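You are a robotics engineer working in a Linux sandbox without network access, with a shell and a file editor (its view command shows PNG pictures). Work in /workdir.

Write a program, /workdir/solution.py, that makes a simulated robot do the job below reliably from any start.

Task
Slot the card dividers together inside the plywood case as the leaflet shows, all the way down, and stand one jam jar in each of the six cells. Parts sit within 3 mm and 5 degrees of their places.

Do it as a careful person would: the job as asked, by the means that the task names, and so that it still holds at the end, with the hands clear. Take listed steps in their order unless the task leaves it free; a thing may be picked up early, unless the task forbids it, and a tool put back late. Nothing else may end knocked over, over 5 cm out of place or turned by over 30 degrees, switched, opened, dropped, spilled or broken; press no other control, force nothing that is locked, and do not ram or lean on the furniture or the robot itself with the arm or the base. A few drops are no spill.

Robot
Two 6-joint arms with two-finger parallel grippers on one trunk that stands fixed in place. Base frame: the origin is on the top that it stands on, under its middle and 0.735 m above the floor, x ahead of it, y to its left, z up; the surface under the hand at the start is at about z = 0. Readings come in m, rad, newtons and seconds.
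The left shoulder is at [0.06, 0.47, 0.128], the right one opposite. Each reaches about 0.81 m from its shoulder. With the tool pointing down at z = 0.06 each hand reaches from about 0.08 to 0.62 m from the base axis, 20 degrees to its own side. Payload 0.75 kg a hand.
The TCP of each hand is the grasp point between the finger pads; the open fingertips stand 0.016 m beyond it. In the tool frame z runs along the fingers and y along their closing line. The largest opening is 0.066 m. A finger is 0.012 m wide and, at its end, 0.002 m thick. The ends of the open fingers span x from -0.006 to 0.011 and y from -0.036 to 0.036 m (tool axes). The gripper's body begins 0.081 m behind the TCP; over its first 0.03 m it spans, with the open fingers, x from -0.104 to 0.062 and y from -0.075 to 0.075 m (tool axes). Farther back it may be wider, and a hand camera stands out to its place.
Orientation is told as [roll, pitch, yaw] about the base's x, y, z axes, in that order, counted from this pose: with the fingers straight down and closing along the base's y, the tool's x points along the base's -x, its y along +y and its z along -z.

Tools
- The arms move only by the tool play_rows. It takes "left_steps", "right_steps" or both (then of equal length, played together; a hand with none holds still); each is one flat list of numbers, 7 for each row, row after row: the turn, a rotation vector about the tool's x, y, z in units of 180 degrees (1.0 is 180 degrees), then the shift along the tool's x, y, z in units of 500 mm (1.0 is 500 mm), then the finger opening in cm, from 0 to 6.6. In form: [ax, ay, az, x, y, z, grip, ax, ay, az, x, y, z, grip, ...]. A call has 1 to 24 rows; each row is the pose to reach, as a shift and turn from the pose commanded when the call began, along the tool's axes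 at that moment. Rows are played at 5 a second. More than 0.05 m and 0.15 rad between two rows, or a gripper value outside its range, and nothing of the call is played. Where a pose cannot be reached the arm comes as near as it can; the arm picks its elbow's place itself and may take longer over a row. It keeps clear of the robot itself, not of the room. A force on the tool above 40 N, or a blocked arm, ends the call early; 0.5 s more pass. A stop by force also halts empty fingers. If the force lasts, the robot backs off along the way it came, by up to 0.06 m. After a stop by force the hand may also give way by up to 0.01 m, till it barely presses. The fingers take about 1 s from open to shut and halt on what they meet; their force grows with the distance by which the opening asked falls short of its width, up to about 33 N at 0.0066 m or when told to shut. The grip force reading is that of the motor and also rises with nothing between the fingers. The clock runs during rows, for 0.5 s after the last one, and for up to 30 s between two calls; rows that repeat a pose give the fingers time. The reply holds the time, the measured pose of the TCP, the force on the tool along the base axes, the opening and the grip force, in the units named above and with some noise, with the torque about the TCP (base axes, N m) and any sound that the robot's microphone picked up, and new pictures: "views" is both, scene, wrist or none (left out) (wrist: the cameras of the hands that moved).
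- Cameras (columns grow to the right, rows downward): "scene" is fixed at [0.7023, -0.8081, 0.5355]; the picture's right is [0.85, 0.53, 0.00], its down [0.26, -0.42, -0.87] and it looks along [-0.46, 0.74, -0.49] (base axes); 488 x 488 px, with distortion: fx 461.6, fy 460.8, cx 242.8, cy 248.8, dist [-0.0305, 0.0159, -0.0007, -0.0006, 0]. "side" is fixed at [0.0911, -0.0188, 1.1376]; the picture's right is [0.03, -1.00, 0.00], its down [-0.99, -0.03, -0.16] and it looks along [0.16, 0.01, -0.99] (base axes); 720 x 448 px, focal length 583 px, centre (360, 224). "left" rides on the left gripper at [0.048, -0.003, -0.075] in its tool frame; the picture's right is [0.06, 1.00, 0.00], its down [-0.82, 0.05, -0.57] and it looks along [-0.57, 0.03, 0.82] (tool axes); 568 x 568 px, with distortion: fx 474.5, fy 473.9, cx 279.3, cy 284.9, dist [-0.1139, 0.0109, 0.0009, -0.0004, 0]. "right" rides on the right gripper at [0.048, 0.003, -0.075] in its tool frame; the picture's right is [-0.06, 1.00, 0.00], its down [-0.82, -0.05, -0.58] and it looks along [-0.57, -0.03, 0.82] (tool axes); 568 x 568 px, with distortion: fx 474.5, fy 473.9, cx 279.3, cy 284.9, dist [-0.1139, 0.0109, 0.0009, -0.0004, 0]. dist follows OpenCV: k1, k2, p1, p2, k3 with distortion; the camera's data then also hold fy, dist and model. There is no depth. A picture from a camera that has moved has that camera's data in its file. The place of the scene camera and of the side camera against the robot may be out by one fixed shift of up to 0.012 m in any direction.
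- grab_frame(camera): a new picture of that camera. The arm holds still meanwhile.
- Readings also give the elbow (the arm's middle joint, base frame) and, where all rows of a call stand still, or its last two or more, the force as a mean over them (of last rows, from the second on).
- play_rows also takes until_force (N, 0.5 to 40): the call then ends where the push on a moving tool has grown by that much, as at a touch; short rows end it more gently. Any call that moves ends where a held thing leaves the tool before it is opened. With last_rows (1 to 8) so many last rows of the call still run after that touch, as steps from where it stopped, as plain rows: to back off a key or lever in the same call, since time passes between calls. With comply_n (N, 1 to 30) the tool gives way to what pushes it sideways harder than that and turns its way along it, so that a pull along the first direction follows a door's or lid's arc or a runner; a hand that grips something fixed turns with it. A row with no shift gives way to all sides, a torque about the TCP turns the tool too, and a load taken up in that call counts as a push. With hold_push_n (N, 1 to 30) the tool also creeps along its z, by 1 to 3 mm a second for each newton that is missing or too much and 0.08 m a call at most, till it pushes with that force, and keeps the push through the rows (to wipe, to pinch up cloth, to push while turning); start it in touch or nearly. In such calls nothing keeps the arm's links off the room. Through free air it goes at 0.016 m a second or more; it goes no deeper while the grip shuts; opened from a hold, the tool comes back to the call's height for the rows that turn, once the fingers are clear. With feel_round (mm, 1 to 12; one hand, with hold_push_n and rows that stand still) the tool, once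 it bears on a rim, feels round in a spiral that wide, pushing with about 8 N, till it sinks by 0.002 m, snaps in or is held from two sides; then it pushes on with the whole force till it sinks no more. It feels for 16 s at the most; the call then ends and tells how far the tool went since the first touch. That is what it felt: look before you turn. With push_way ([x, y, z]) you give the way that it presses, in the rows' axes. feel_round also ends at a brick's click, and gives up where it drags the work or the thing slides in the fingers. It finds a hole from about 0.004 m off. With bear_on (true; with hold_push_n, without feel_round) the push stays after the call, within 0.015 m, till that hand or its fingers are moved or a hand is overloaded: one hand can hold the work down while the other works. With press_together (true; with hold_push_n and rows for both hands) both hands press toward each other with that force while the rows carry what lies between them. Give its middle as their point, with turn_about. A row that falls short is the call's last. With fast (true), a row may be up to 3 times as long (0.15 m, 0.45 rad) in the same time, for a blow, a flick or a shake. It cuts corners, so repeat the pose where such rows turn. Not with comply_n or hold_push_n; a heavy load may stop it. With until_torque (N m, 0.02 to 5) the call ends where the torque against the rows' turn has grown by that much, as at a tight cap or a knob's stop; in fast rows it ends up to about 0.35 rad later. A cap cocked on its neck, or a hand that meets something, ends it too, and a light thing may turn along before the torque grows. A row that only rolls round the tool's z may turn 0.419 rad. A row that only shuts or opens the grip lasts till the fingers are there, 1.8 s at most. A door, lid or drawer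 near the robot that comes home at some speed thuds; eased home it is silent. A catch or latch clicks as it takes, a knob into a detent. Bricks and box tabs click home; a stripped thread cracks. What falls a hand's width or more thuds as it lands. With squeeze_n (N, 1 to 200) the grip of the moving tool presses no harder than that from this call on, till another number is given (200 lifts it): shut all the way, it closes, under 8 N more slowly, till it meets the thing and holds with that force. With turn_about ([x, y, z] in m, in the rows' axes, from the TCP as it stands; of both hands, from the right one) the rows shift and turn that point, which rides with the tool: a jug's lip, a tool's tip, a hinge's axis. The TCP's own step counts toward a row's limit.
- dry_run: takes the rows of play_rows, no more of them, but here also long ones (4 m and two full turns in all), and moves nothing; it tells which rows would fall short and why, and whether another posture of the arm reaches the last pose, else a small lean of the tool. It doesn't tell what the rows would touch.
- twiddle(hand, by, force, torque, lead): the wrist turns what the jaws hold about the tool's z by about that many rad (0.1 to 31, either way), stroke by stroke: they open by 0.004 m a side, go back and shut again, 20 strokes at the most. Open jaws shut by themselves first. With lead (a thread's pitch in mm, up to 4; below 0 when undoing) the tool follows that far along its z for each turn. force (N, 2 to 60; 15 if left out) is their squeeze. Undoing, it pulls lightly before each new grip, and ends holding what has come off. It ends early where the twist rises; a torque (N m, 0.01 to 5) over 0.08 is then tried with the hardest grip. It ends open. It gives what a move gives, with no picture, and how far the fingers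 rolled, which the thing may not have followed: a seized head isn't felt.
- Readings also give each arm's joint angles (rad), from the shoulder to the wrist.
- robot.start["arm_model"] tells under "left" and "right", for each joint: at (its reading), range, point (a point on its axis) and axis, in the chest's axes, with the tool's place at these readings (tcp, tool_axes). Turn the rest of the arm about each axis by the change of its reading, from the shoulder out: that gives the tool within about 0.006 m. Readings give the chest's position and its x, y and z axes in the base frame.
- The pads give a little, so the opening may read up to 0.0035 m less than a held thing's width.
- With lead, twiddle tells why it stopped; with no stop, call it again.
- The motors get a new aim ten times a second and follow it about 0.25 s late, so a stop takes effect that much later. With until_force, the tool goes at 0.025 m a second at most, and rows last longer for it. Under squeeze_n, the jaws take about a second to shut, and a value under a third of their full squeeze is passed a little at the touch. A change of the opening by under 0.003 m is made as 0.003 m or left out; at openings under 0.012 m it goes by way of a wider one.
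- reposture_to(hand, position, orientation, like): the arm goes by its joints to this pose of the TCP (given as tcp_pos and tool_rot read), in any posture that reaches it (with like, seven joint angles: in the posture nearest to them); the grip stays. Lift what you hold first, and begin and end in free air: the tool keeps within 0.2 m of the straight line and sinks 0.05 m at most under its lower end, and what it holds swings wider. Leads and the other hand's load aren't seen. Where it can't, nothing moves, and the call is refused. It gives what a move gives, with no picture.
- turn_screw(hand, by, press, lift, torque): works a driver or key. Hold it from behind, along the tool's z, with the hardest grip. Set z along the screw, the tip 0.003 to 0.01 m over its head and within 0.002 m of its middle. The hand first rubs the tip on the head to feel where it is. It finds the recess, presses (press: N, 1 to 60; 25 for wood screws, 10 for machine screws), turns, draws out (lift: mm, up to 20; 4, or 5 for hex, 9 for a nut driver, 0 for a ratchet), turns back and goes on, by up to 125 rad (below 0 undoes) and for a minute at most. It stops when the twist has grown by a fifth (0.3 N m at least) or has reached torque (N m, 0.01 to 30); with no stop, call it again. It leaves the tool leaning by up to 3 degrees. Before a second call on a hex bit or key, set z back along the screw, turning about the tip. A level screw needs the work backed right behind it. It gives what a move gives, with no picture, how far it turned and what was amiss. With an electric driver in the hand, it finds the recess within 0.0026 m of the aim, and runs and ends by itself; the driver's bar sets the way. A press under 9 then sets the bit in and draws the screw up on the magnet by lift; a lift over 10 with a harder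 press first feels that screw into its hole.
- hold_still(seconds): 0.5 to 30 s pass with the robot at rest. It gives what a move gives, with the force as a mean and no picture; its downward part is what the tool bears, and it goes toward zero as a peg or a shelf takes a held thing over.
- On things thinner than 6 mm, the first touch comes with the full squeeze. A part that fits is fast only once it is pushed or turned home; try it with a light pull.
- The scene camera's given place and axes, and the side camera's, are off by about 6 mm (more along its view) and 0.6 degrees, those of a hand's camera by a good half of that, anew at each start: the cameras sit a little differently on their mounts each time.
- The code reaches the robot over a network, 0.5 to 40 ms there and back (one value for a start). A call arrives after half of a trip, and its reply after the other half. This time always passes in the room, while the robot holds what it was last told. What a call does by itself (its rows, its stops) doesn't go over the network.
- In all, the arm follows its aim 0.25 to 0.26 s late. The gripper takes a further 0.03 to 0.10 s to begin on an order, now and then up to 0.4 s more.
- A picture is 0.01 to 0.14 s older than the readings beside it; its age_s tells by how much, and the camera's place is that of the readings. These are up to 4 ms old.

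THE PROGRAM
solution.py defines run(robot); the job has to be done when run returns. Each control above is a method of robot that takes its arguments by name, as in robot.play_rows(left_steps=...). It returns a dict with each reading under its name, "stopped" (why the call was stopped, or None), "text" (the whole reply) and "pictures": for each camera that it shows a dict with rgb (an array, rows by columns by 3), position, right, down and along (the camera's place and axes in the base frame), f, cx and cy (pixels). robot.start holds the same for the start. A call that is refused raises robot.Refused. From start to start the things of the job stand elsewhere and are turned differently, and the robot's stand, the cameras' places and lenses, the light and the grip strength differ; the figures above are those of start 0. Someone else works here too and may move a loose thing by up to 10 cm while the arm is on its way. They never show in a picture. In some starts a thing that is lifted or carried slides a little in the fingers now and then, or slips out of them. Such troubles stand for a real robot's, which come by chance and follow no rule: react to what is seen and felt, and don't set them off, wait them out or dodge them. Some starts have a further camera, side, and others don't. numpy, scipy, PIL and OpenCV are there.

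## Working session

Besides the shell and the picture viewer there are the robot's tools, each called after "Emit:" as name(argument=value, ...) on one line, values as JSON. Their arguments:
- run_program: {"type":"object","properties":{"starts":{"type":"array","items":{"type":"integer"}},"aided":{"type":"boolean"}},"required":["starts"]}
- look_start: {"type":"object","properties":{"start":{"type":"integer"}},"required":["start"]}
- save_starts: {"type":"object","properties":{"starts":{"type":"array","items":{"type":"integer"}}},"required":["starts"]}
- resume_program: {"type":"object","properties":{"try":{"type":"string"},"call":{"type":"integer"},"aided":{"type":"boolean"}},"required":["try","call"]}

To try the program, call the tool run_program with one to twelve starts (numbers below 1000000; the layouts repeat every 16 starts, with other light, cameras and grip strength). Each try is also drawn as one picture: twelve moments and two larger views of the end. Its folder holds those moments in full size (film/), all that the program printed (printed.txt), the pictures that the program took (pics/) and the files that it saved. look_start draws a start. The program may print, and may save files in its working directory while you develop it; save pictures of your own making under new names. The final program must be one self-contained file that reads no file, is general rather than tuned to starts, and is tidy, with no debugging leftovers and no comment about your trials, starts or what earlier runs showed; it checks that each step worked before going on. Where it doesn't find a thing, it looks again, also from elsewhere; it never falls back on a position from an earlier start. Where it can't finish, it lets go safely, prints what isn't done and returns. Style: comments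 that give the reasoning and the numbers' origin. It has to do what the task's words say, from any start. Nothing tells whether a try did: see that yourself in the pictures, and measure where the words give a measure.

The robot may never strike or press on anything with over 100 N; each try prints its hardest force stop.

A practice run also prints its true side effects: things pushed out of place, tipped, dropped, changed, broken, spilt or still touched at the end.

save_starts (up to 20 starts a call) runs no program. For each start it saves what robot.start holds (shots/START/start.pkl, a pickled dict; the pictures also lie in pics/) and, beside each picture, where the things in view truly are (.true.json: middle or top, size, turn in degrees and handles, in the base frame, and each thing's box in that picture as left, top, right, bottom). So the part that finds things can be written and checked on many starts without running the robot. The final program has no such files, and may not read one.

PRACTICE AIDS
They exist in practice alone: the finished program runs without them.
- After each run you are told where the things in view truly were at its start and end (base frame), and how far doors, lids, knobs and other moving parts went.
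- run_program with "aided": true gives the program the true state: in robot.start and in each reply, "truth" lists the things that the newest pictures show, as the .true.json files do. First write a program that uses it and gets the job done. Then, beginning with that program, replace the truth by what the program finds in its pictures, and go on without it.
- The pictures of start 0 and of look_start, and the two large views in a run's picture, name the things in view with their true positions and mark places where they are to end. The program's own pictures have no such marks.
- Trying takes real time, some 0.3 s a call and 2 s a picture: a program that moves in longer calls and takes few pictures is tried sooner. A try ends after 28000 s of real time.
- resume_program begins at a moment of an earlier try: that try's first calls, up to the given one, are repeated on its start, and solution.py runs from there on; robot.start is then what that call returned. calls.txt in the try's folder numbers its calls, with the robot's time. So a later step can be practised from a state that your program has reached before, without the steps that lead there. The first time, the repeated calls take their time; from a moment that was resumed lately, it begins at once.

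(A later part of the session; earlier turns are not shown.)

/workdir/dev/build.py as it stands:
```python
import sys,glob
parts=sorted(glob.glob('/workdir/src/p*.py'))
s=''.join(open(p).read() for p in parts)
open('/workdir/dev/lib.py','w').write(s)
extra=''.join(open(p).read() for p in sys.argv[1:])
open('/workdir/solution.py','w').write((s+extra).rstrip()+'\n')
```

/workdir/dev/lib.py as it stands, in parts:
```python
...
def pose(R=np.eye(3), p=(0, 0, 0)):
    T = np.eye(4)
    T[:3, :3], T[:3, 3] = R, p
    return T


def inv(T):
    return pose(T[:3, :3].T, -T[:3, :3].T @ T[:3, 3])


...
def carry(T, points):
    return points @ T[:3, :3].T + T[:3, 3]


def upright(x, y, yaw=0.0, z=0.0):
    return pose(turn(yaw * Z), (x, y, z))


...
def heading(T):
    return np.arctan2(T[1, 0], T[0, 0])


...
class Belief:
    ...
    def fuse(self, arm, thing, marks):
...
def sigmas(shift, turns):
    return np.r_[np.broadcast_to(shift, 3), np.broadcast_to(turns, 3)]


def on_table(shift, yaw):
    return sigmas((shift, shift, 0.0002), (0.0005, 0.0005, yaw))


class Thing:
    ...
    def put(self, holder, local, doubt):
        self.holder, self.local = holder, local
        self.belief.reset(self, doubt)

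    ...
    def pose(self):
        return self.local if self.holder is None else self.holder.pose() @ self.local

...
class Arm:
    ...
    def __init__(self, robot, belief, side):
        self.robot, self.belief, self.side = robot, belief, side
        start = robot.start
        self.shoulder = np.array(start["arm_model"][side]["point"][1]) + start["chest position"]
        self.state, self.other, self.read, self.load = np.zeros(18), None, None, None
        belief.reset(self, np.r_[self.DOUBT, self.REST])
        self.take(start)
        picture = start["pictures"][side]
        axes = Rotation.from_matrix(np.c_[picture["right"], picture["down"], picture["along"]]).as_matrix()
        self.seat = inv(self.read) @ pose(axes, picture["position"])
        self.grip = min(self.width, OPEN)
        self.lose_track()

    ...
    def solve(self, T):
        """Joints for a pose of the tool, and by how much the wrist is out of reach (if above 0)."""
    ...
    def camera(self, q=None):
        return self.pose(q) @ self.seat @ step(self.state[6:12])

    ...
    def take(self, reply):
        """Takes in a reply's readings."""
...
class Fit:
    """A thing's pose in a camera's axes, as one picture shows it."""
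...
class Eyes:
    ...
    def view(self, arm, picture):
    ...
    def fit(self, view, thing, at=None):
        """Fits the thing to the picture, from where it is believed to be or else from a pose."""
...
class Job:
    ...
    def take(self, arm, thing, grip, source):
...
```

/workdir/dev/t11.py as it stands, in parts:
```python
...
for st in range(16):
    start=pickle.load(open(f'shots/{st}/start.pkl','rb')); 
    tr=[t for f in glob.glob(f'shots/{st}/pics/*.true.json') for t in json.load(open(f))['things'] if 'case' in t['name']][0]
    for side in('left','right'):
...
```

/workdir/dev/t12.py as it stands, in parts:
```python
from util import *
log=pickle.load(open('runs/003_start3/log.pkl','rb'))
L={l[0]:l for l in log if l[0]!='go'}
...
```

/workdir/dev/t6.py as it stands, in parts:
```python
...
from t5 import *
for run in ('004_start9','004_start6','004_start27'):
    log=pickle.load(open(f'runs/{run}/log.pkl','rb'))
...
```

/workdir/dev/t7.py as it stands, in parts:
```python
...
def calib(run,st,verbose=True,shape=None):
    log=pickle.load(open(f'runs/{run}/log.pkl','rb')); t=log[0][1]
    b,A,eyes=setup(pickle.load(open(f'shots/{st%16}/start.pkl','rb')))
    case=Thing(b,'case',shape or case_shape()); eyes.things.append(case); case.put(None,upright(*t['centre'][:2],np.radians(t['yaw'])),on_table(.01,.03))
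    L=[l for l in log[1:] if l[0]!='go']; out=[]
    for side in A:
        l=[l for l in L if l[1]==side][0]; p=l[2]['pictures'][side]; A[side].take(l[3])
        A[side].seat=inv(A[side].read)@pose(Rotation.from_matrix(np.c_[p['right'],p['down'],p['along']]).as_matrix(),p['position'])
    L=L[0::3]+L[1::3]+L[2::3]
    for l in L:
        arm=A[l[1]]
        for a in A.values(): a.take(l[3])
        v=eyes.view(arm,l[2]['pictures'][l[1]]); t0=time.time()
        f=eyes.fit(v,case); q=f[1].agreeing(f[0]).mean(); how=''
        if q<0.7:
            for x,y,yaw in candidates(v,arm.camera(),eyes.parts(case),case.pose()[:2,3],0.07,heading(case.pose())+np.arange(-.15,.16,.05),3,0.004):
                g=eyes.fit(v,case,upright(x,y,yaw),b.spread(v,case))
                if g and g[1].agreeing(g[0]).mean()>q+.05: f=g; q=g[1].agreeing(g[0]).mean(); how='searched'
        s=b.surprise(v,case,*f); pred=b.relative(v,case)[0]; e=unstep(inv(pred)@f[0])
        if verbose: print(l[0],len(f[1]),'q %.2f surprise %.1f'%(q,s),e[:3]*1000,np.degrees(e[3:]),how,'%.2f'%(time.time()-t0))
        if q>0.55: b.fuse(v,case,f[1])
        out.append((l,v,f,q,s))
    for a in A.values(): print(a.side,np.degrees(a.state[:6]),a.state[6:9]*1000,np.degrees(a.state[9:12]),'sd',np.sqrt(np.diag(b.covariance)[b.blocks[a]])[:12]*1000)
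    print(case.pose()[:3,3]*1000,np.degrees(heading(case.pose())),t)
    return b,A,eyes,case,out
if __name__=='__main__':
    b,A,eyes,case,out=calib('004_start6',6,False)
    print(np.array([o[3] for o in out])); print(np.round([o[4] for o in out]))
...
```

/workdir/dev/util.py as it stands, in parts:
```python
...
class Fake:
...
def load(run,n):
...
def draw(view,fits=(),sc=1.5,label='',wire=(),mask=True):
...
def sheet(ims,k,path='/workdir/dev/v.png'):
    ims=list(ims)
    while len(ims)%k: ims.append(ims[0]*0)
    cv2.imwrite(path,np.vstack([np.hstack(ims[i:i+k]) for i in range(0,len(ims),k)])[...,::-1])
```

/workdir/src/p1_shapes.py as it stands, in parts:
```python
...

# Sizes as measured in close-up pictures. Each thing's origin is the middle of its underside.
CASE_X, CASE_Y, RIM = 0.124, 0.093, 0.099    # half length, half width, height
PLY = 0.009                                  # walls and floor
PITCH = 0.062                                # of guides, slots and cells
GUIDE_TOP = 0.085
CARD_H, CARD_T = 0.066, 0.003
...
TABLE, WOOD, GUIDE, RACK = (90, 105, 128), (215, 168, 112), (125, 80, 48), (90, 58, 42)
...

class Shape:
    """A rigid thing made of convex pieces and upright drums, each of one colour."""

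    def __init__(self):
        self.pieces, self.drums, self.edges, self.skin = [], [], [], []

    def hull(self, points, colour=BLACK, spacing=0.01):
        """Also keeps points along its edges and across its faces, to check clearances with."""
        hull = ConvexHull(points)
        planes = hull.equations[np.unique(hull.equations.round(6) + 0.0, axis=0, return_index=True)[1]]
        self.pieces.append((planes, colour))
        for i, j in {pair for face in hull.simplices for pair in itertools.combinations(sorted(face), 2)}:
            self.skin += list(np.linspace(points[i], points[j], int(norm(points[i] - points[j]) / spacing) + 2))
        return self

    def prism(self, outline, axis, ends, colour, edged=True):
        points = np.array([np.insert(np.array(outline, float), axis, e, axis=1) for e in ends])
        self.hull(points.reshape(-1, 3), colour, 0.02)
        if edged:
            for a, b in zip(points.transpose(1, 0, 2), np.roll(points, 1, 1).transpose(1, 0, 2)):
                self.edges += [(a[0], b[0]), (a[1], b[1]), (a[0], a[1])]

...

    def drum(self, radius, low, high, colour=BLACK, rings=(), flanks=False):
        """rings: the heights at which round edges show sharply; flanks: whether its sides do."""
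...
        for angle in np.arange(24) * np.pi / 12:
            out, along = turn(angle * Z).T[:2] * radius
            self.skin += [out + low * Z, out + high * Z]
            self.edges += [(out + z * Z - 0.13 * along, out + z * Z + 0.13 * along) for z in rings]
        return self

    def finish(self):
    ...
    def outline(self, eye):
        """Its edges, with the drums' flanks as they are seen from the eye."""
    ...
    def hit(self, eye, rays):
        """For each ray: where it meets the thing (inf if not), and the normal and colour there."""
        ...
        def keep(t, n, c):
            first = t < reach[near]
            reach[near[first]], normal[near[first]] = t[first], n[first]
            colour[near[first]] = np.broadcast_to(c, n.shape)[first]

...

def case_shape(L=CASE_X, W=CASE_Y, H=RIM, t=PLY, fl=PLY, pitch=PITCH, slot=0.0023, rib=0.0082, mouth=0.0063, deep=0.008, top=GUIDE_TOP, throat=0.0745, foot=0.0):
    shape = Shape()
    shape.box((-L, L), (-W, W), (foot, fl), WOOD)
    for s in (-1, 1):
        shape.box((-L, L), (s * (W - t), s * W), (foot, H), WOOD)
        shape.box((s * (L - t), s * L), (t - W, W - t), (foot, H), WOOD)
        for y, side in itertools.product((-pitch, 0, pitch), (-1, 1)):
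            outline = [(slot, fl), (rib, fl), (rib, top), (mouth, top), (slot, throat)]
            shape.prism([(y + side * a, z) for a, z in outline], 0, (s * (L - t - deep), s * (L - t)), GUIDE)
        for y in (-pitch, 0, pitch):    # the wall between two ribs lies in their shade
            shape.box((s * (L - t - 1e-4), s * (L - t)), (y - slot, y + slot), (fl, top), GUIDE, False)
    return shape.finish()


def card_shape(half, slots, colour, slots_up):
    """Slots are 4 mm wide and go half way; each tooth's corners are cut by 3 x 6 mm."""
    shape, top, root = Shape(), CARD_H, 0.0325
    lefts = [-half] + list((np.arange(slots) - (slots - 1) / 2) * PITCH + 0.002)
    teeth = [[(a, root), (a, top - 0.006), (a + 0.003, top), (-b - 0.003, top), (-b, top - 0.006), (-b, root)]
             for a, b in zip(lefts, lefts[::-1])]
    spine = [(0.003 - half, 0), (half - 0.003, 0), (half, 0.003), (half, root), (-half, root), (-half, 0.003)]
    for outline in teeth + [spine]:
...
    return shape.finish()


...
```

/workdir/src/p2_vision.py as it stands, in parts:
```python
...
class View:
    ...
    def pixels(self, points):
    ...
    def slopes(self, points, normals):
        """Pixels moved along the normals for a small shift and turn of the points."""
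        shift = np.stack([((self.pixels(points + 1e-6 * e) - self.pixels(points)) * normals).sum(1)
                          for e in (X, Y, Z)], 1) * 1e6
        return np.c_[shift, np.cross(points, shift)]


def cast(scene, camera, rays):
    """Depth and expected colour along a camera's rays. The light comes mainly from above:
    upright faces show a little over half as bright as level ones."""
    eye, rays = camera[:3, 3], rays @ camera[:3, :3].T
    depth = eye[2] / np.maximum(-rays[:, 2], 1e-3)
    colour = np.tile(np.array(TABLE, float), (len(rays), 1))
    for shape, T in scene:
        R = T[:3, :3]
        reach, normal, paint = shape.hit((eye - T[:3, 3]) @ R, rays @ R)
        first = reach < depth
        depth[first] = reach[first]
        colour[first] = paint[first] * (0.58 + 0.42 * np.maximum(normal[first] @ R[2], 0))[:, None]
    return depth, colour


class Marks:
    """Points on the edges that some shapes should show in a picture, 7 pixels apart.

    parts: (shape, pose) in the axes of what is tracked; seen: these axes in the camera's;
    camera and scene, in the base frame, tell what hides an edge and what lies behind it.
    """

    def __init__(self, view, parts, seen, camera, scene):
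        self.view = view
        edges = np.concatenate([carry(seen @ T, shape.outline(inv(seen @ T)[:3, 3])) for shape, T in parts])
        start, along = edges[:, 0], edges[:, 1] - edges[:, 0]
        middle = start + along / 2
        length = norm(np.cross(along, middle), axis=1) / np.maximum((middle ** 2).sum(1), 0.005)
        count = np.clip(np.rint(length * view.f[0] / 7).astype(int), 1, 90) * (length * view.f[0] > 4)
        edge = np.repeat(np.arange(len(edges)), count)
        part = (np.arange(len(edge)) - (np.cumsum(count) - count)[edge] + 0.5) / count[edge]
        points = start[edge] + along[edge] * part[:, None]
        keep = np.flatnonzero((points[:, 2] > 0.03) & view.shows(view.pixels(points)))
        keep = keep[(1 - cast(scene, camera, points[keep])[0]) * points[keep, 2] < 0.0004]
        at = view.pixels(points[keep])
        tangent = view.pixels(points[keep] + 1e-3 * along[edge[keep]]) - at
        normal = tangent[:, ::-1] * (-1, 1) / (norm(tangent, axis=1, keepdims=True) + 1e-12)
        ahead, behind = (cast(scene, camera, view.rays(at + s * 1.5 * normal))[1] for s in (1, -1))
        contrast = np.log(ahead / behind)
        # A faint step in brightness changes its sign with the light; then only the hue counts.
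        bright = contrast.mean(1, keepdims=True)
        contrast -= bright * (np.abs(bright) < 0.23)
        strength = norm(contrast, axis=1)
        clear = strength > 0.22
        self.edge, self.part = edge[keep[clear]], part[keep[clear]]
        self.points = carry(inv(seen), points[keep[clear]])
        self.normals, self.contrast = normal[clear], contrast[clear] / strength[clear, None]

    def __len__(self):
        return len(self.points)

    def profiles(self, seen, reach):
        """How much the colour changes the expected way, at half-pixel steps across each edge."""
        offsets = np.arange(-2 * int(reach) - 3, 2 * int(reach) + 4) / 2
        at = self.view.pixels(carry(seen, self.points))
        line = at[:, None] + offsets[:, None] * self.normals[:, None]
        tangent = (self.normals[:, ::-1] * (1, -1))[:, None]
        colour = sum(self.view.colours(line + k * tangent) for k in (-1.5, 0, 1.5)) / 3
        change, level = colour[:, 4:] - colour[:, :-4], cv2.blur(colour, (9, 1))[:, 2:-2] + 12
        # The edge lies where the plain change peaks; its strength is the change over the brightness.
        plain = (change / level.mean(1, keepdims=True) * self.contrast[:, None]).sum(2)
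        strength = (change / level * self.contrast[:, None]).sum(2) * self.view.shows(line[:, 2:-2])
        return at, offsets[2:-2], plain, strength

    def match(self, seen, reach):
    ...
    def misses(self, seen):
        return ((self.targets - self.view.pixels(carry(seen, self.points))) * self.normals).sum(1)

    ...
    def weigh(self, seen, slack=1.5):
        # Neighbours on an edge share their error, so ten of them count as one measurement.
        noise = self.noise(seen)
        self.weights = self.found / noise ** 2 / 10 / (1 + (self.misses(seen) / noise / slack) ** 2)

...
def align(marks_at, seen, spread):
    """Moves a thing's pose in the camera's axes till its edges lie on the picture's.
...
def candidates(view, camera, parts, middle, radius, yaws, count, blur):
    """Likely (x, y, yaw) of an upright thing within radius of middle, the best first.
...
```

View /workdir/dev/v2.png

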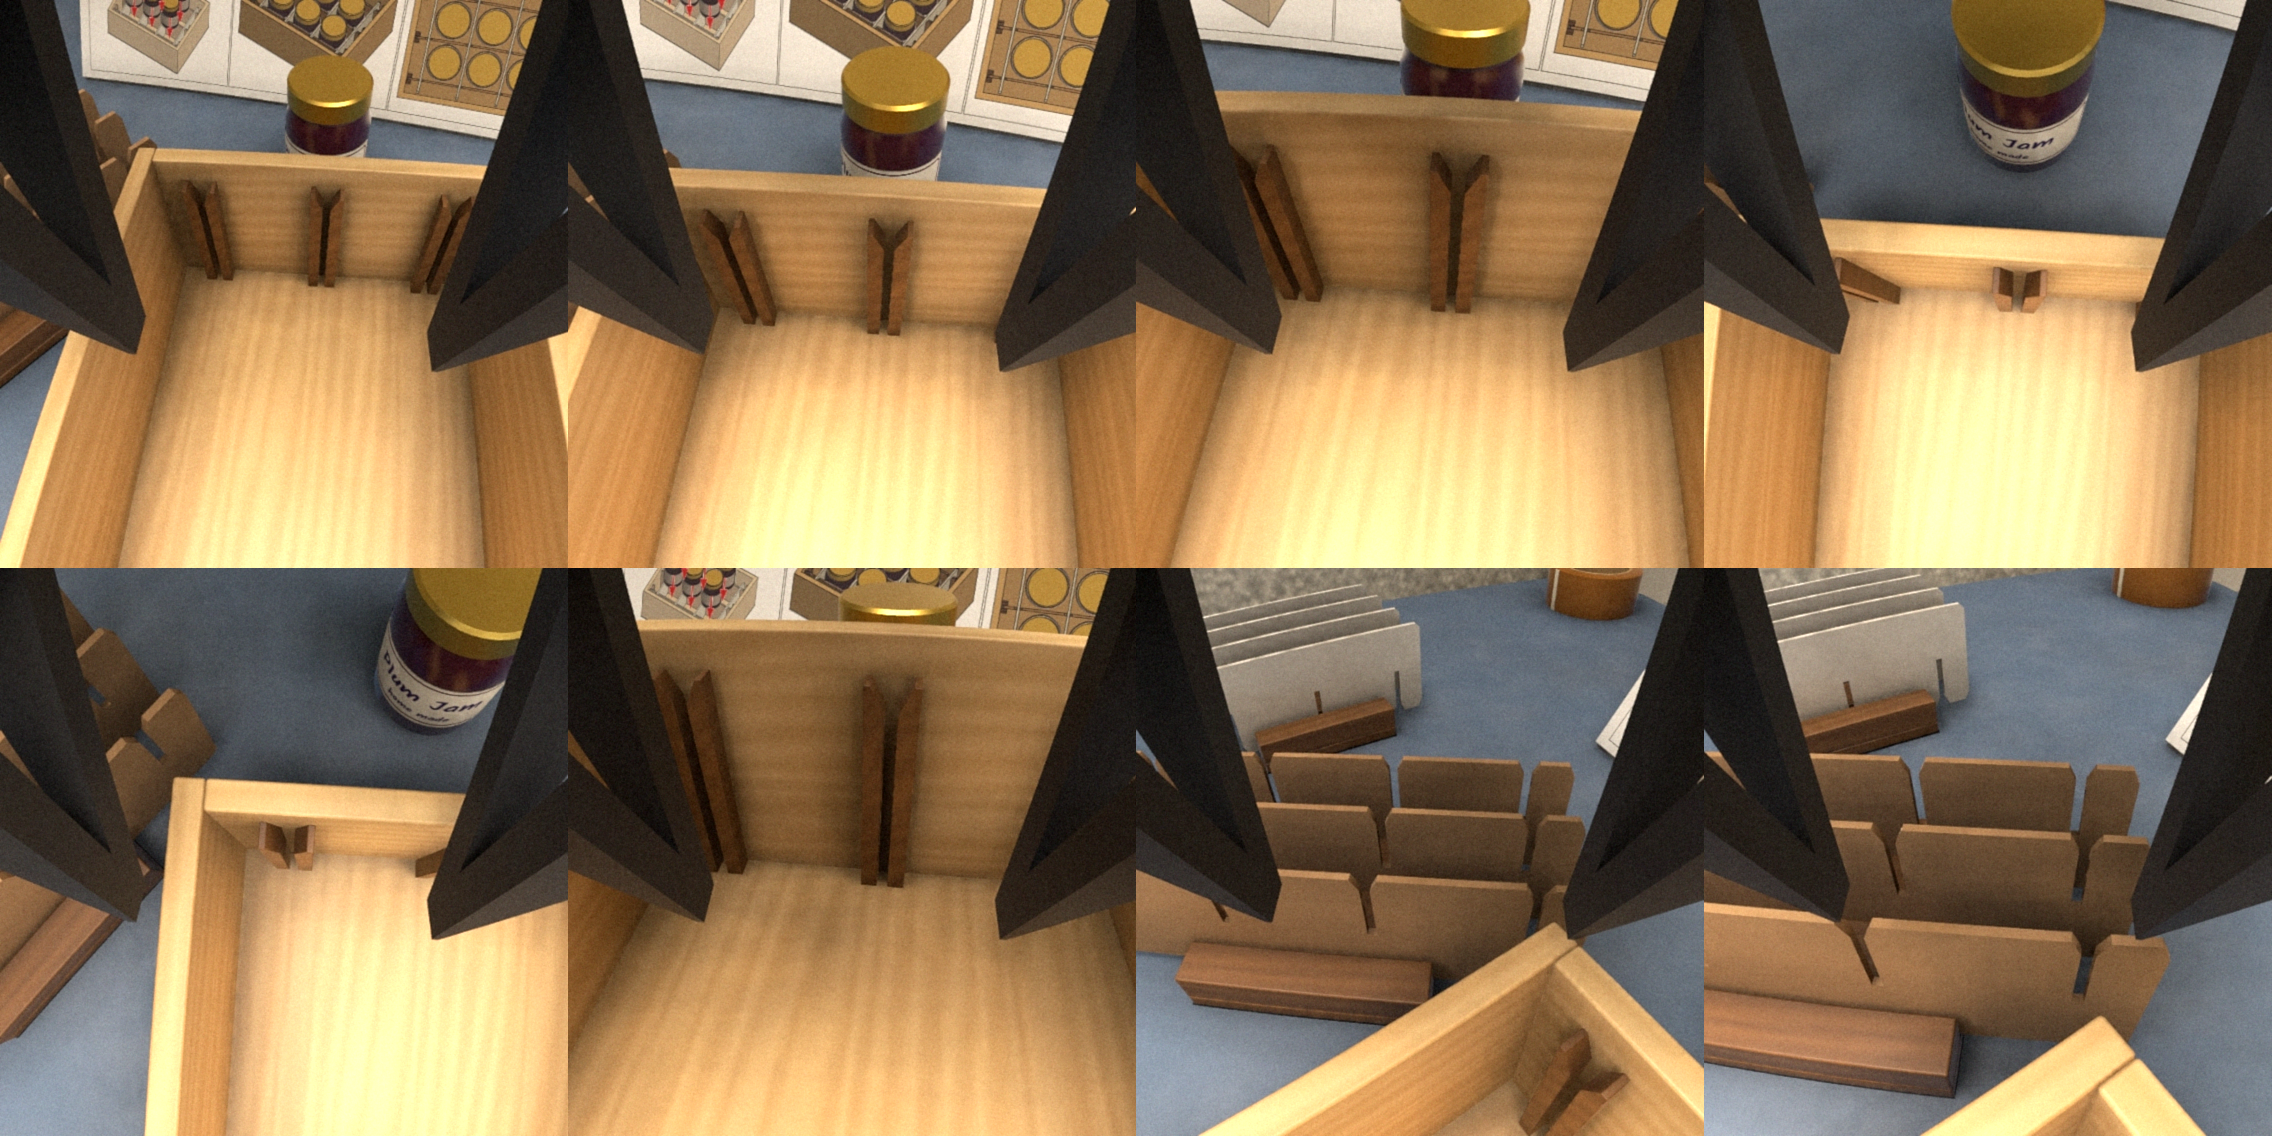

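View /workdir/dev/v.png

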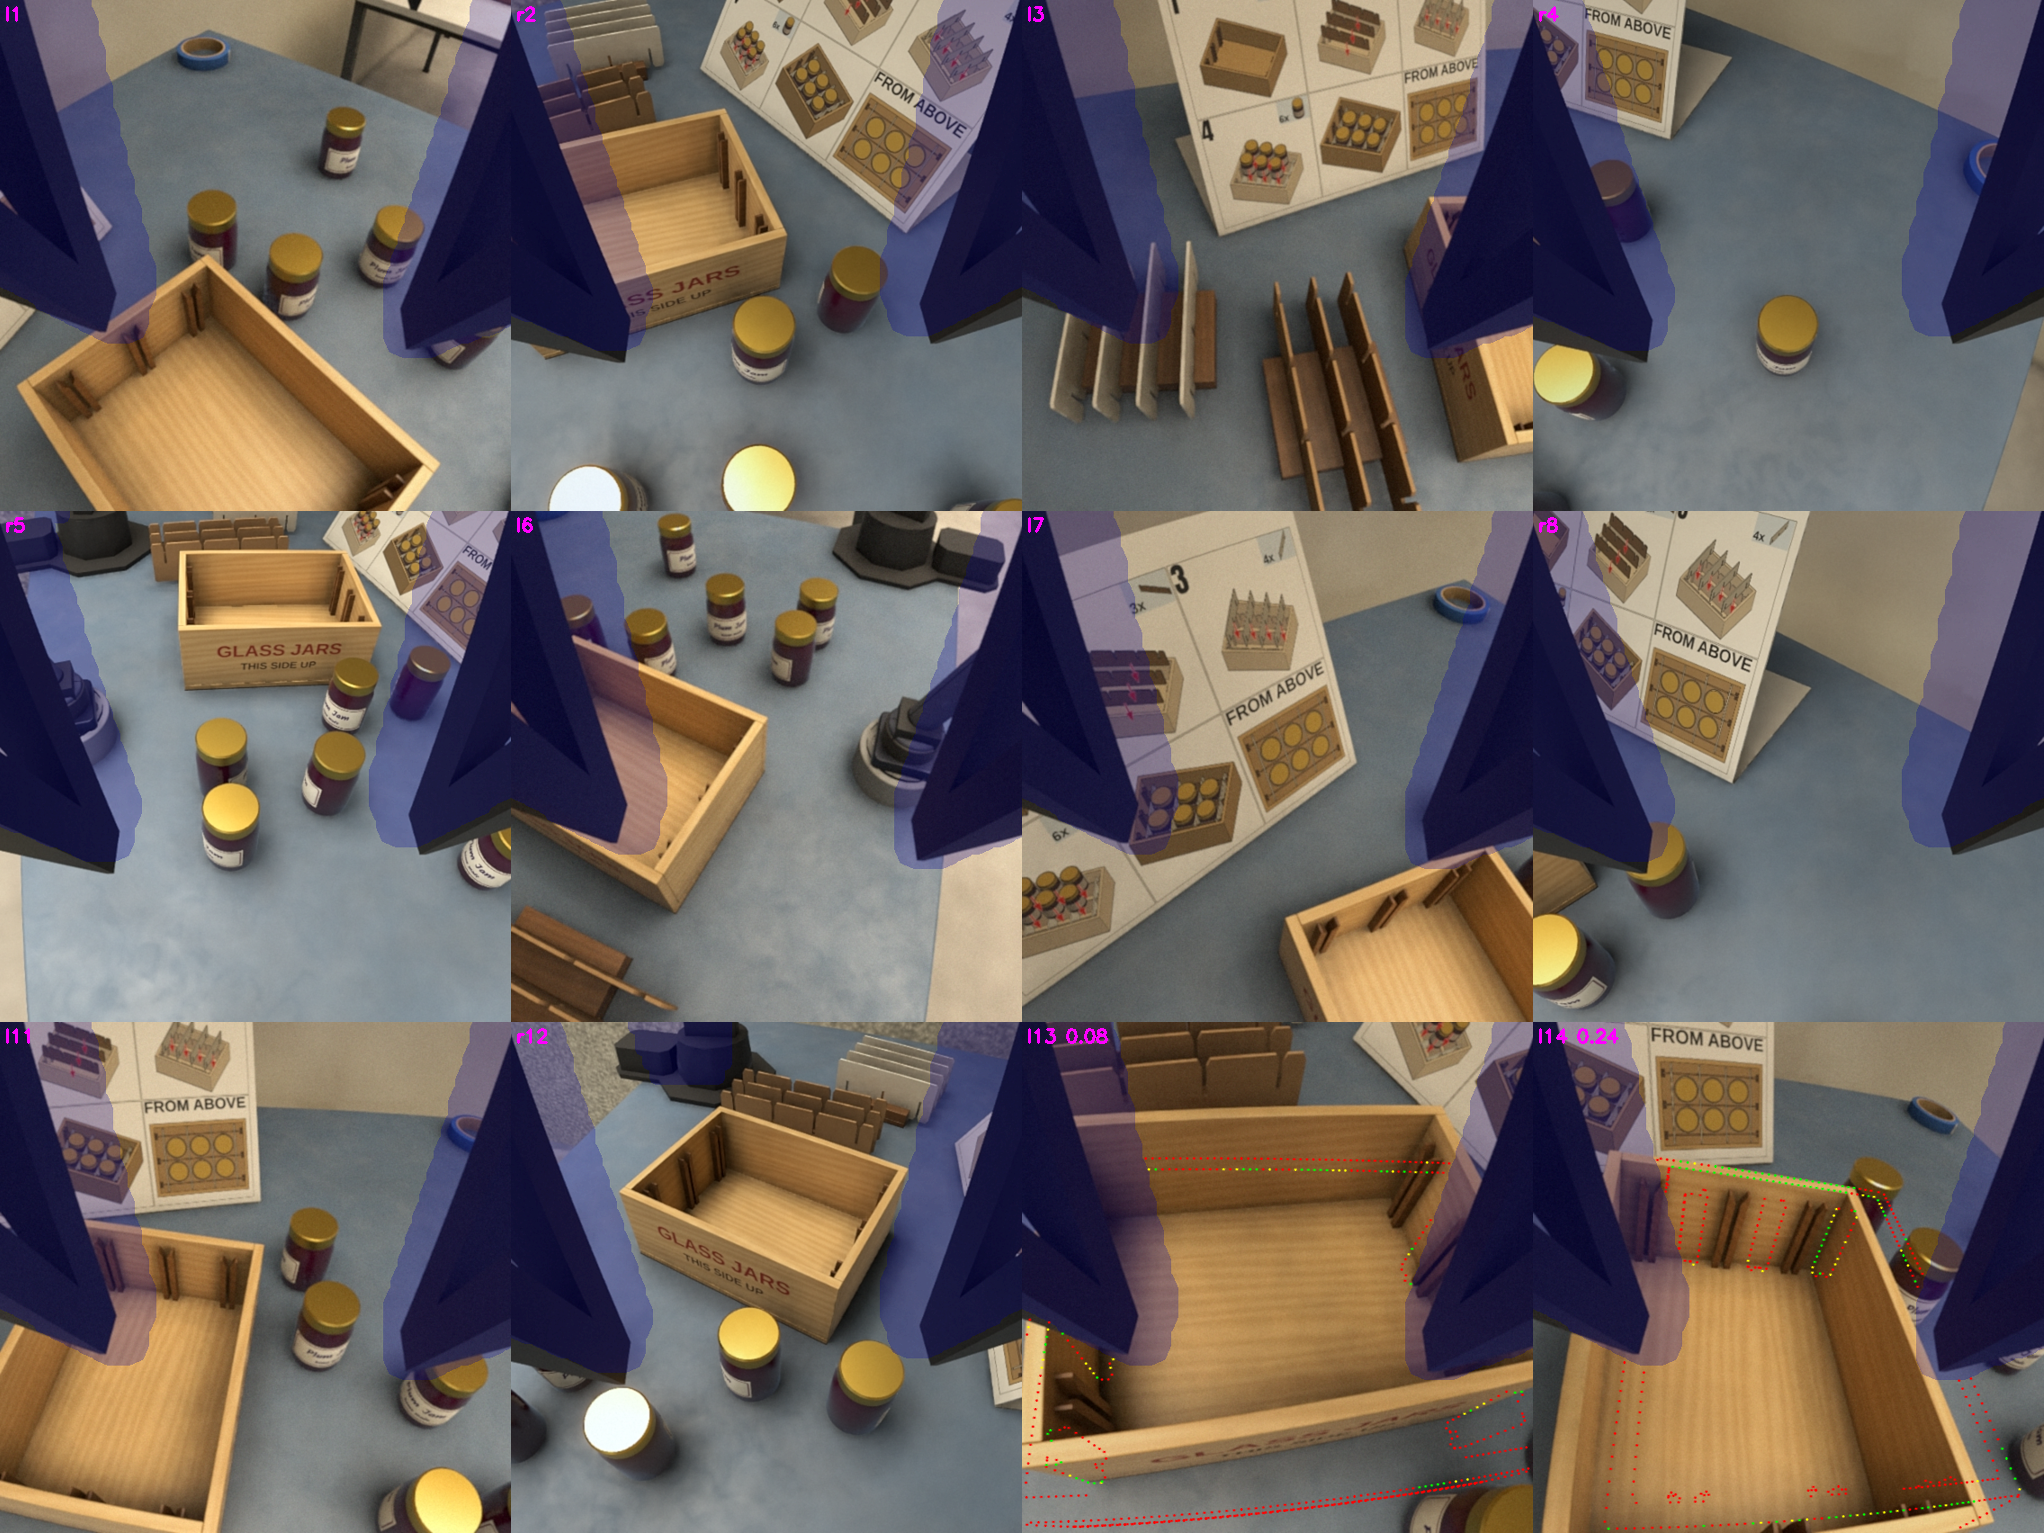

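```bash
cd /workdir && python3 - <<'E'
s=open('src/p1_shapes.py').read()
a=s.index('    def prism('); b=s.index('    def drum(')
s=s[:a]+'''    def loft(self, sections, colour, edged=True):
        """A convex piece through some outlines with the same number of corners."""
        sections = np.array(sections, float)
        self.hull(sections.reshape(-1, 3), colour, 0.02)
        if edged:
            for ends in (sections, np.roll(sections, 1, 1)), (sections[:-1], sections[1:]):
                self.edges += list(np.stack(ends, 2).reshape(-1, 2, 3))

    def box(self, xs, ys, zs, colour, edged=True):
        self.loft([oblong(xs, ys, z) for z in zs], colour, edged)

'''+s[b:]
s=s.replace('''class Shape:
''','''def oblong(xs, ys, z):
    return [(xs[0], ys[0], z), (xs[1], ys[0], z), (xs[1], ys[1], z), (xs[0], ys[1], z)]


class Shape:
''')
s=s.replace('''        self.pieces.append((planes, colour))
''','''        self.pieces.append((planes, colour))
        self.skin.append(np.mean(points, 0))
''')
s=s.replace('''        self.drums.append((radius, low, high, colour, flanks))
''','''        self.drums.append((radius, low, high, colour, flanks))
        self.skin.append((low + high) / 2 * Z)
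''')
a=s.index('def case_shape('); b=s.index('def card_shape(')
s=s[:a]+'''def case_shape(L=CASE_X, W=CASE_Y, H=RIM, t=PLY, fl=PLY, pitch=PITCH, slot=0.0021, rib=0.0081, mouth=0.0063, deep=0.008, tdeep=0.004, top=GUIDE_TOP, throat=0.0745, foot=0.0):
    shape = Shape()
    shape.box((t - L, L - t), (t - W, W - t), (foot, fl), WOOD)
    for s in (-1, 1):
        shape.box((-L, L), (s * (W - t), s * W), (foot, H), WOOD)
        shape.box((s * (L - t), s * L), (t - W, W - t), (foot, H), WOOD)
        for y in (-pitch, 0, pitch):    # two ribs, tapered at the top, and the wall in their shade
            for side in (-1, 1):
                shape.loft([oblong((s * (L - t), s * (L - t - d)), (y + side * inner, y + side * rib), z)
                            for d, inner, z in ((deep, slot, fl), (deep, slot, throat), (tdeep, mouth, top))], GUIDE)
            shape.box((s * (L - t - 1e-4), s * (L - t)), (y - slot, y + slot), (fl, throat), RACK, False)
    return shape.finish()


'''+s[b:]
s=s.replace("        shape.prism([(x, z if slots_up else top - z) for x, z in outline], 1, (-CARD_T / 2, CARD_T / 2), colour)",
"        shape.loft([[(x, y, z if slots_up else top - z) for x, z in outline] for y in (-CARD_T / 2, CARD_T / 2)], colour)")
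open('src/p1_shapes.py','w').write(s)

s=open('src/p2_vision.py').read()
a=s.index('def cast('); b=s.index('class Marks:')
s=s[:a]+'''def cast(scene, camera, rays):
    """Depth, colour and share of light along a camera's rays. The light comes mainly from above:
    upright faces show a little over half as bright as level ones."""
    eye, rays = camera[:3, 3], rays @ camera[:3, :3].T
    depth = eye[2] / np.maximum(-rays[:, 2], 1e-3)
    colour, light = np.tile(np.array(TABLE, float), (len(rays), 1)), np.ones(len(rays))
    for shape, T in scene:
        R = T[:3, :3]
        reach, normal, paint = shape.hit((eye - T[:3, 3]) @ R, rays @ R)
        first = reach < depth
        depth[first], colour[first] = reach[first], paint[first]
        light[first] = 0.58 + 0.42 * np.maximum(normal[first] @ R[2], 0)
    return depth, colour, light


'''+s[b:]
a=s.index('        ahead, behind = '); b=s.index('    def __len__')
s=s[:a]+'''        ahead, behind = (cast(scene, camera, view.rays(at + s * 1.5 * normal)) for s in (1, -1))
        lighter = np.log(ahead[2] / behind[2])
        contrast = np.log(ahead[1] / behind[1]) + lighter[:, None]
        # Shade can turn a step in brightness round, unless it is large or that from a top to its side.
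        # Then the hue has to tell, or else a step of either sign counts, where one face hides another.
        bright, apart = contrast.mean(1), np.abs(ahead[0] - behind[0]) > 0.008
        sure = (np.abs(bright) > 0.48) | (bright * lighter > 0.1) & ~apart
        contrast -= (bright * ~sure)[:, None]
        either = norm(contrast, axis=1) < 0.2
        contrast[either] = 1
        clear = ~either | apart
        self.edge, self.part = edge[keep[clear]], part[keep[clear]]
        self.points, self.normals, self.either = carry(inv(seen), points[keep[clear]]), normal[clear], either[clear]
        self.contrast = (contrast / norm(contrast, axis=1, keepdims=True))[clear]

'''+s[b:]
s=s.replace('''        return at, offsets[2:-2], plain, strength
''','''        plain[self.either], strength[self.either] = np.abs(plain[self.either]), np.abs(strength[self.either])
        return at, offsets[2:-2], plain, strength
''')
open('src/p2_vision.py','w').write(s)
E
python3 dev/build.py; cat > dev/shapefit.py <<'E'
from util import *
def shape_step(items,make,par,keys):
    """items: (view,seen,marks)"""
    S0=make(**par); Sk=[make(**dict(par,**{k:par[k]+1e-5})) for k in keys]
    H=np.zeros((len(keys),)*2); g=np.zeros(len(keys))
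    for v,seen,m in items:
        eye=inv(seen)[:3,3]
        def pts(S):
            e=S.outline(eye)[m.edge]; return e[:,0]+(e[:,1]-e[:,0])*m.part[:,None]
        p0=v.pixels(carry(seen,pts(S0)))
        Js=np.stack([((v.pixels(carry(seen,pts(S)))-p0)*m.normals).sum(1)/1e-5 for S in Sk],1)
        Jp=v.slopes(carry(seen,m.points),m.normals); m.weigh(seen,1.5); w=m.weights; r=m.misses(seen)
        A=Jp.T@(Jp*w[:,None])+np.eye(6)*1e3; B=Jp.T@(Js*w[:,None]); K=np.linalg.solve(A,B)
        H+=Js.T@(Js*w[:,None])-B.T@K; g+=Js.T@(w*r)-K.T@(Jp.T@(w*r))
    d=np.linalg.solve(H+np.eye(len(keys))/0.003**2,g)
    return dict(par,**{k:par[k]+1.3*x for k,x in zip(keys,d)}),np.sqrt(np.diag(np.linalg.inv(H+np.eye(len(keys)))))
E
cat > dev/t13.py <<'E'
from shapefit import *
import inspect
par={k:p.default for k,p in inspect.signature(case_shape).parameters.items()}
views=[]
for run,st,names in (('003_start3',3,'case'),('004_start9',9,''),('004_start6',6,''),('004_start27',11,'')):
    log=pickle.load(open(f'runs/{run}/log.pkl','rb')); job=Job(Fake(pickle.load(open(f'shots/{st}/start.pkl','rb')))); r=job.room
    t=[t for f in glob.glob(f'shots/{st}/pics/*.true.json') for t in json.load(open(f))['things'] if 'case' in t['name']][0]
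    job.case.put(None,upright(*t['centre'][:2],np.radians(t['yaw'])),on_table(.001,.005))
    L=[l for l in log if l[0] not in('go','truth') and l[0].startswith(names)]
    if not names: L=L[0::3]
    for a in r.arms:
        for l in [l for l in L if l[1]==a.side][:1]:
            p=l[2]['pictures'][a.side]; a.take(l[3]); a.seat=inv(a.read)@pose(Rotation.from_matrix(np.c_[p['right'],p['down'],p['along']]).as_matrix(),p['position'])
    for l in L:
        a=getattr(r,l[1])
        for x in r.arms: x.take(l[3])
        v=job.eyes.view(a,l[2]['pictures'][l[1]]); f=job.eyes.fit(v,job.case)
        if f.quality<.75:
            for x,y,yaw in candidates(v,a.camera(),job.eyes.parts(job.case),job.case.pose()[:2,3],0.07,heading(job.case.pose())+np.arange(-.15,.16,.05),3,0.004):
                g=job.eyes.fit(v,job.case,upright(x,y,yaw))
                if g and g.quality>f.quality: f=g
        if f.quality>.6: r.belief.fuse(a,job.case,f.marks); views.append([v,f.seen,f.quality])
    print(run,np.round([v[2] for v in views[-len(L):]],2))
for it in range(6):
    S=case_shape(**par); items=[]
    for V in views:
        v=V[0]; seen,m=align(lambda s:Marks(v,[(S,np.eye(4))],s,inv(s),[(S,np.eye(4))]),V[1],np.diag(sigmas(.0003,.001)**2)*3); V[1]=seen; items.append((v,seen,m))
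    par,sd=shape_step(items,case_shape,par,[k for k in par if k!='L'])
    print({k:round(float(x)*1000,2) for k,x in par.items()},np.mean([Fit(s,m).quality for _,s,m in items]))
print(sd*1000)
sheet([draw(items[i][0],[Fit(*items[i][1:])],1.5) for i in (4,7,20,45)],2)
E
python3 dev/t13.py
```

```text
003_start3 [0.8  0.81 0.83 0.86 0.82 0.85 0.88 0.75]
004_start9 [0.75 0.77 0.88 0.83 0.79 0.85 0.82 0.78 0.75 0.8  0.86 0.85 0.88 0.64 0.73 0.83 0.87 0.73 0.77 0.79 0.78 0.86 0.8  0.84]
004_start6 [0.88 0.77 0.8  0.82 0.72 0.77 0.89 0.8  0.86 0.76 0.71 0.92 0.84 0.92 0.79 0.72 0.77 0.71 0.71 0.77 0.82 0.77 0.87 0.78]
004_start27 [0.85 0.68 0.86 0.86 0.84 0.8  0.85 0.72 0.74 0.7  0.85 0.75 0.8  0.72 0.82 0.83 0.8  0.73 0.85 0.64 0.84 0.88 0.78 0.79]
{'L': 124.0, 'W': 93.03, 'H': 98.57, 't': 8.83, 'fl': 9.02, 'pitch': 62.03, 'slot': 1.92, 'rib': 8.02, 'mouth': 6.63, 'deep': 7.89, 'tdeep': 3.81, 'top': 85.18, 'throat': 75.54, 'foot': -0.52} 0.8034798893284025
{'L': 124.0, 'W': 93.01, 'H': 98.16, 't': 8.83, 'fl': 8.48, 'pitch': 62.03, 'slot': 1.88, 'rib': 8.0, 'mouth': 6.91, 'deep': 7.82, 'tdeep': 3.38, 'top': 85.33, 'throat': 76.66, 'foot': -0.51} 0.7908138502253667
{'L': 124.0, 'W': 93.02, 'H': 97.83, 't': 8.84, 'fl': 8.15, 'pitch': 62.02, 'slot': 1.89, 'rib': 8.0, 'mouth': 7.02, 'deep': 7.8, 'tdeep': 2.82, 'top': 85.33, 'throat': 77.65, 'foot': -0.49} 0.7966323102919097
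{'L': 124.0, 'W': 93.03, 'H': 97.73, 't': 8.84, 'fl': 8.05, 'pitch': 62.0, 'slot': 1.89, 'rib': 7.95, 'mouth': 6.88, 'deep': 7.84, 'tdeep': 3.31, 'top': 85.35, 'throat': 78.04, 'foot': -0.48} 0.7783922510915277
{'L': 124.0, 'W': 93.04, 'H': 97.82, 't': 8.84, 'fl': 8.15, 'pitch': 62.0, 'slot': 1.9, 'rib': 7.94, 'mouth': 6.89, 'deep': 7.85, 'tdeep': 3.65, 'top': 85.58, 'throat': 78.5, 'foot': -1.28} 0.7803793368985315
{'L': 124.0, 'W': 93.03, 'H': 97.77, 't': 8.84, 'fl': 8.1, 'pitch': 62.01, 'slot': 1.91, 'rib': 7.99, 'mouth': 6.91, 'deep': 7.82, 'tdeep': 2.91, 'top': 85.56, 'throat': 78.73, 'foot': -1.27} 0.7969265447714783
[  0.03   3.56   0.02   3.56   0.03   0.03   0.03   0.17   0.04   0.44   3.56   3.56 625.31]
```

View /workdir/dev/v.png

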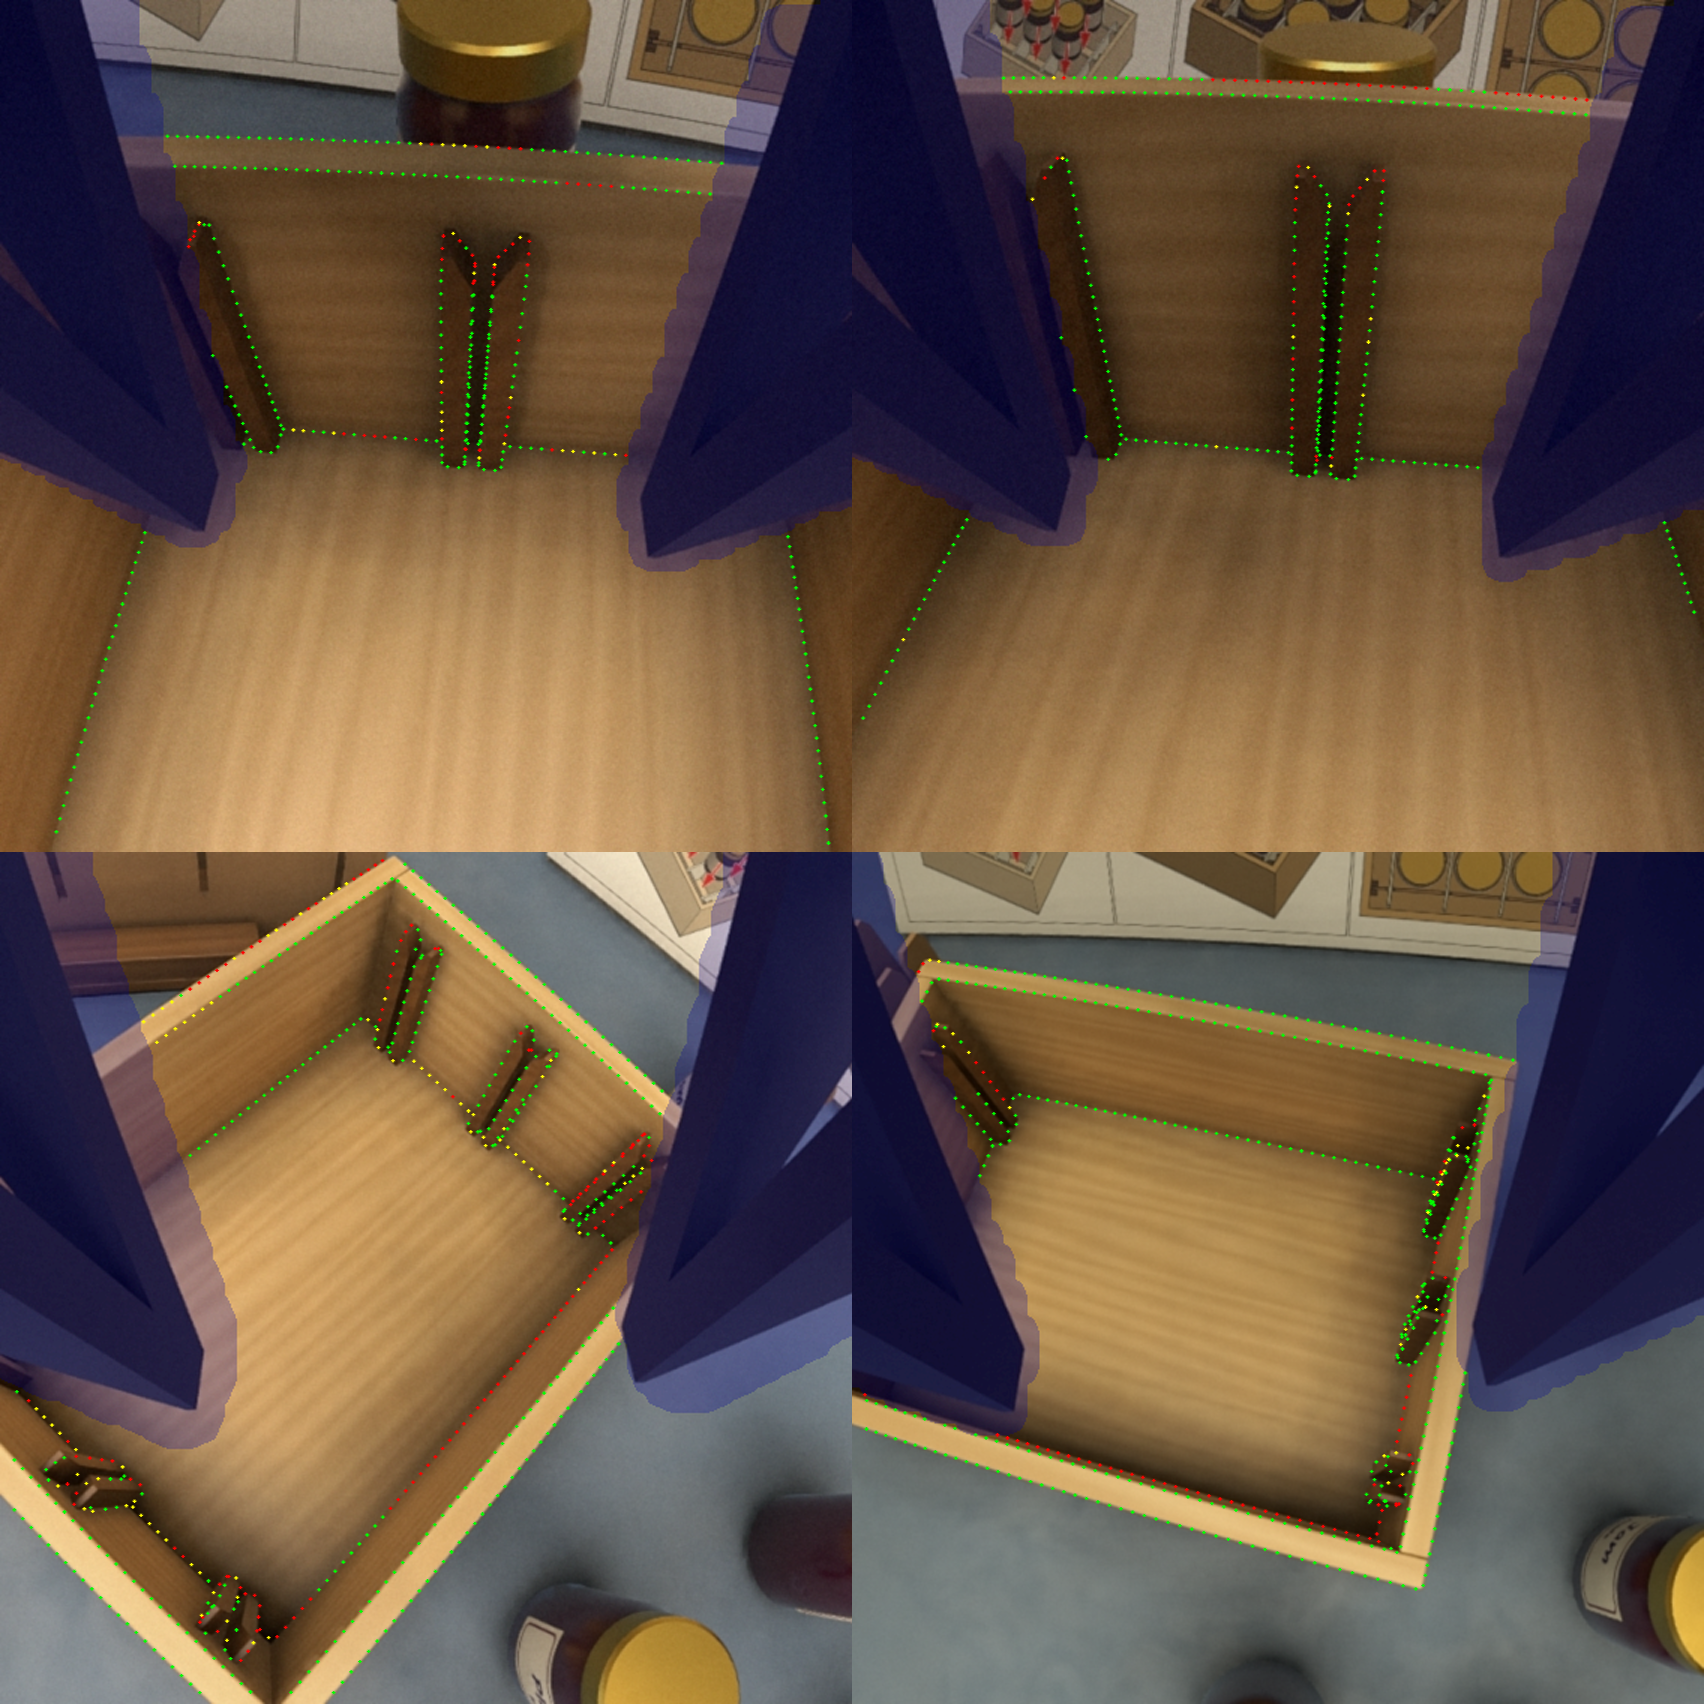

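```bash
cd /workdir && python3 - <<'E'
s=open('src/p1_shapes.py').read()
a=s.index('def case_shape('); b=s.index('def card_shape(')
s=s[:a]+'''def case_shape():
    shape, x, y = Shape(), CASE_X - PLY, CASE_Y - PLY
    shape.box((-x, x), (-y, y), (0, PLY), WOOD)
    rib = (0.008, 0.0019, PLY), (0.008, 0.0019, 0.079), (0.003, 0.007, GUIDE_TOP)    # depth, half the gap, height
    for s in (-1, 1):
        shape.box((-CASE_X, CASE_X), (s * y, s * CASE_Y), (0, RIM), WOOD)
        shape.box((s * x, s * CASE_X), (-y, y), (0, RIM), WOOD)
        for at in (-PITCH, 0, PITCH):    # a guide: two ribs that taper at the top, and the wall in their shade
            for side in (-1, 1):
                shape.loft([oblong((s * x, s * (x - deep)), (at + side * half, at + side * 0.008), z)
                            for deep, half, z in rib], GUIDE)
            shape.box((s * (x - 1e-4), s * x), (at - 0.002, at + 0.002), (PLY, 0.079), RACK, False)
    return shape.finish()


'''+s[b:]
s=s.replace("GUIDE_TOP = 0.085","GUIDE_TOP = 0.086")
open('src/p1_shapes.py','w').write(s)
E
python3 dev/build.py; cat > dev/t14.py <<'E'
from util import *
ims=[]
for n,c in((24,(.429,.142)),(26,(.429,.142)),(22,(.167,-.09)),(22,(.105,-.234)),(21,(.37,-.329)),(21,(.284,-.193))):
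    job,v=load('006_start3',n); j=job.jars[0]
    for x in job.jars: x.local=None
    j.put(None,upright(*c),on_table(.005,.01)); f=job.eyes.fit(v,j)
    if f is None: continue
    cam=v.arm.camera(); T=cam@f.seen; e=cam[:3,3]-T[:3,3]; yaw=np.arctan2(e[1],e[0])
    # rectify the plane through the axis facing the camera
    sc=7000; xx,zz=np.meshgrid(np.arange(-.04,.04,1/sc),np.arange(.12,-.035,-1/sc))
    P=carry(inv(cam)@upright(*T[:2,3],yaw+np.pi/2),np.stack([xx,0*xx,zz],-1))
    im=draw(v,[f],4,mask=False); u=(568-v.pixels(carry(f.seen,np.array([0,0,.044]))))*4
    im=cv2.getRectSubPix(im,(700,1000),tuple(map(float,u))); ims.append(im); print(n,f.quality,len(f.marks),T[:3,3])
sheet(ims,3)
E
python3 dev/t14.py
```

```text
24 0.6266666666666667 72 [ 0.43  0.14 -0.  ]
26 0.6585365853658537 38 [0.43 0.14 0.  ]
22 0.7377049180327869 58 [ 0.17 -0.09 -0.  ]
22 0.6333333333333333 57 [ 0.11 -0.23 -0.  ]
21 0.6491228070175439 54 [ 0.37 -0.33 -0.  ]
21 0.5254237288135594 56 [ 0.28 -0.19 -0.  ]
```

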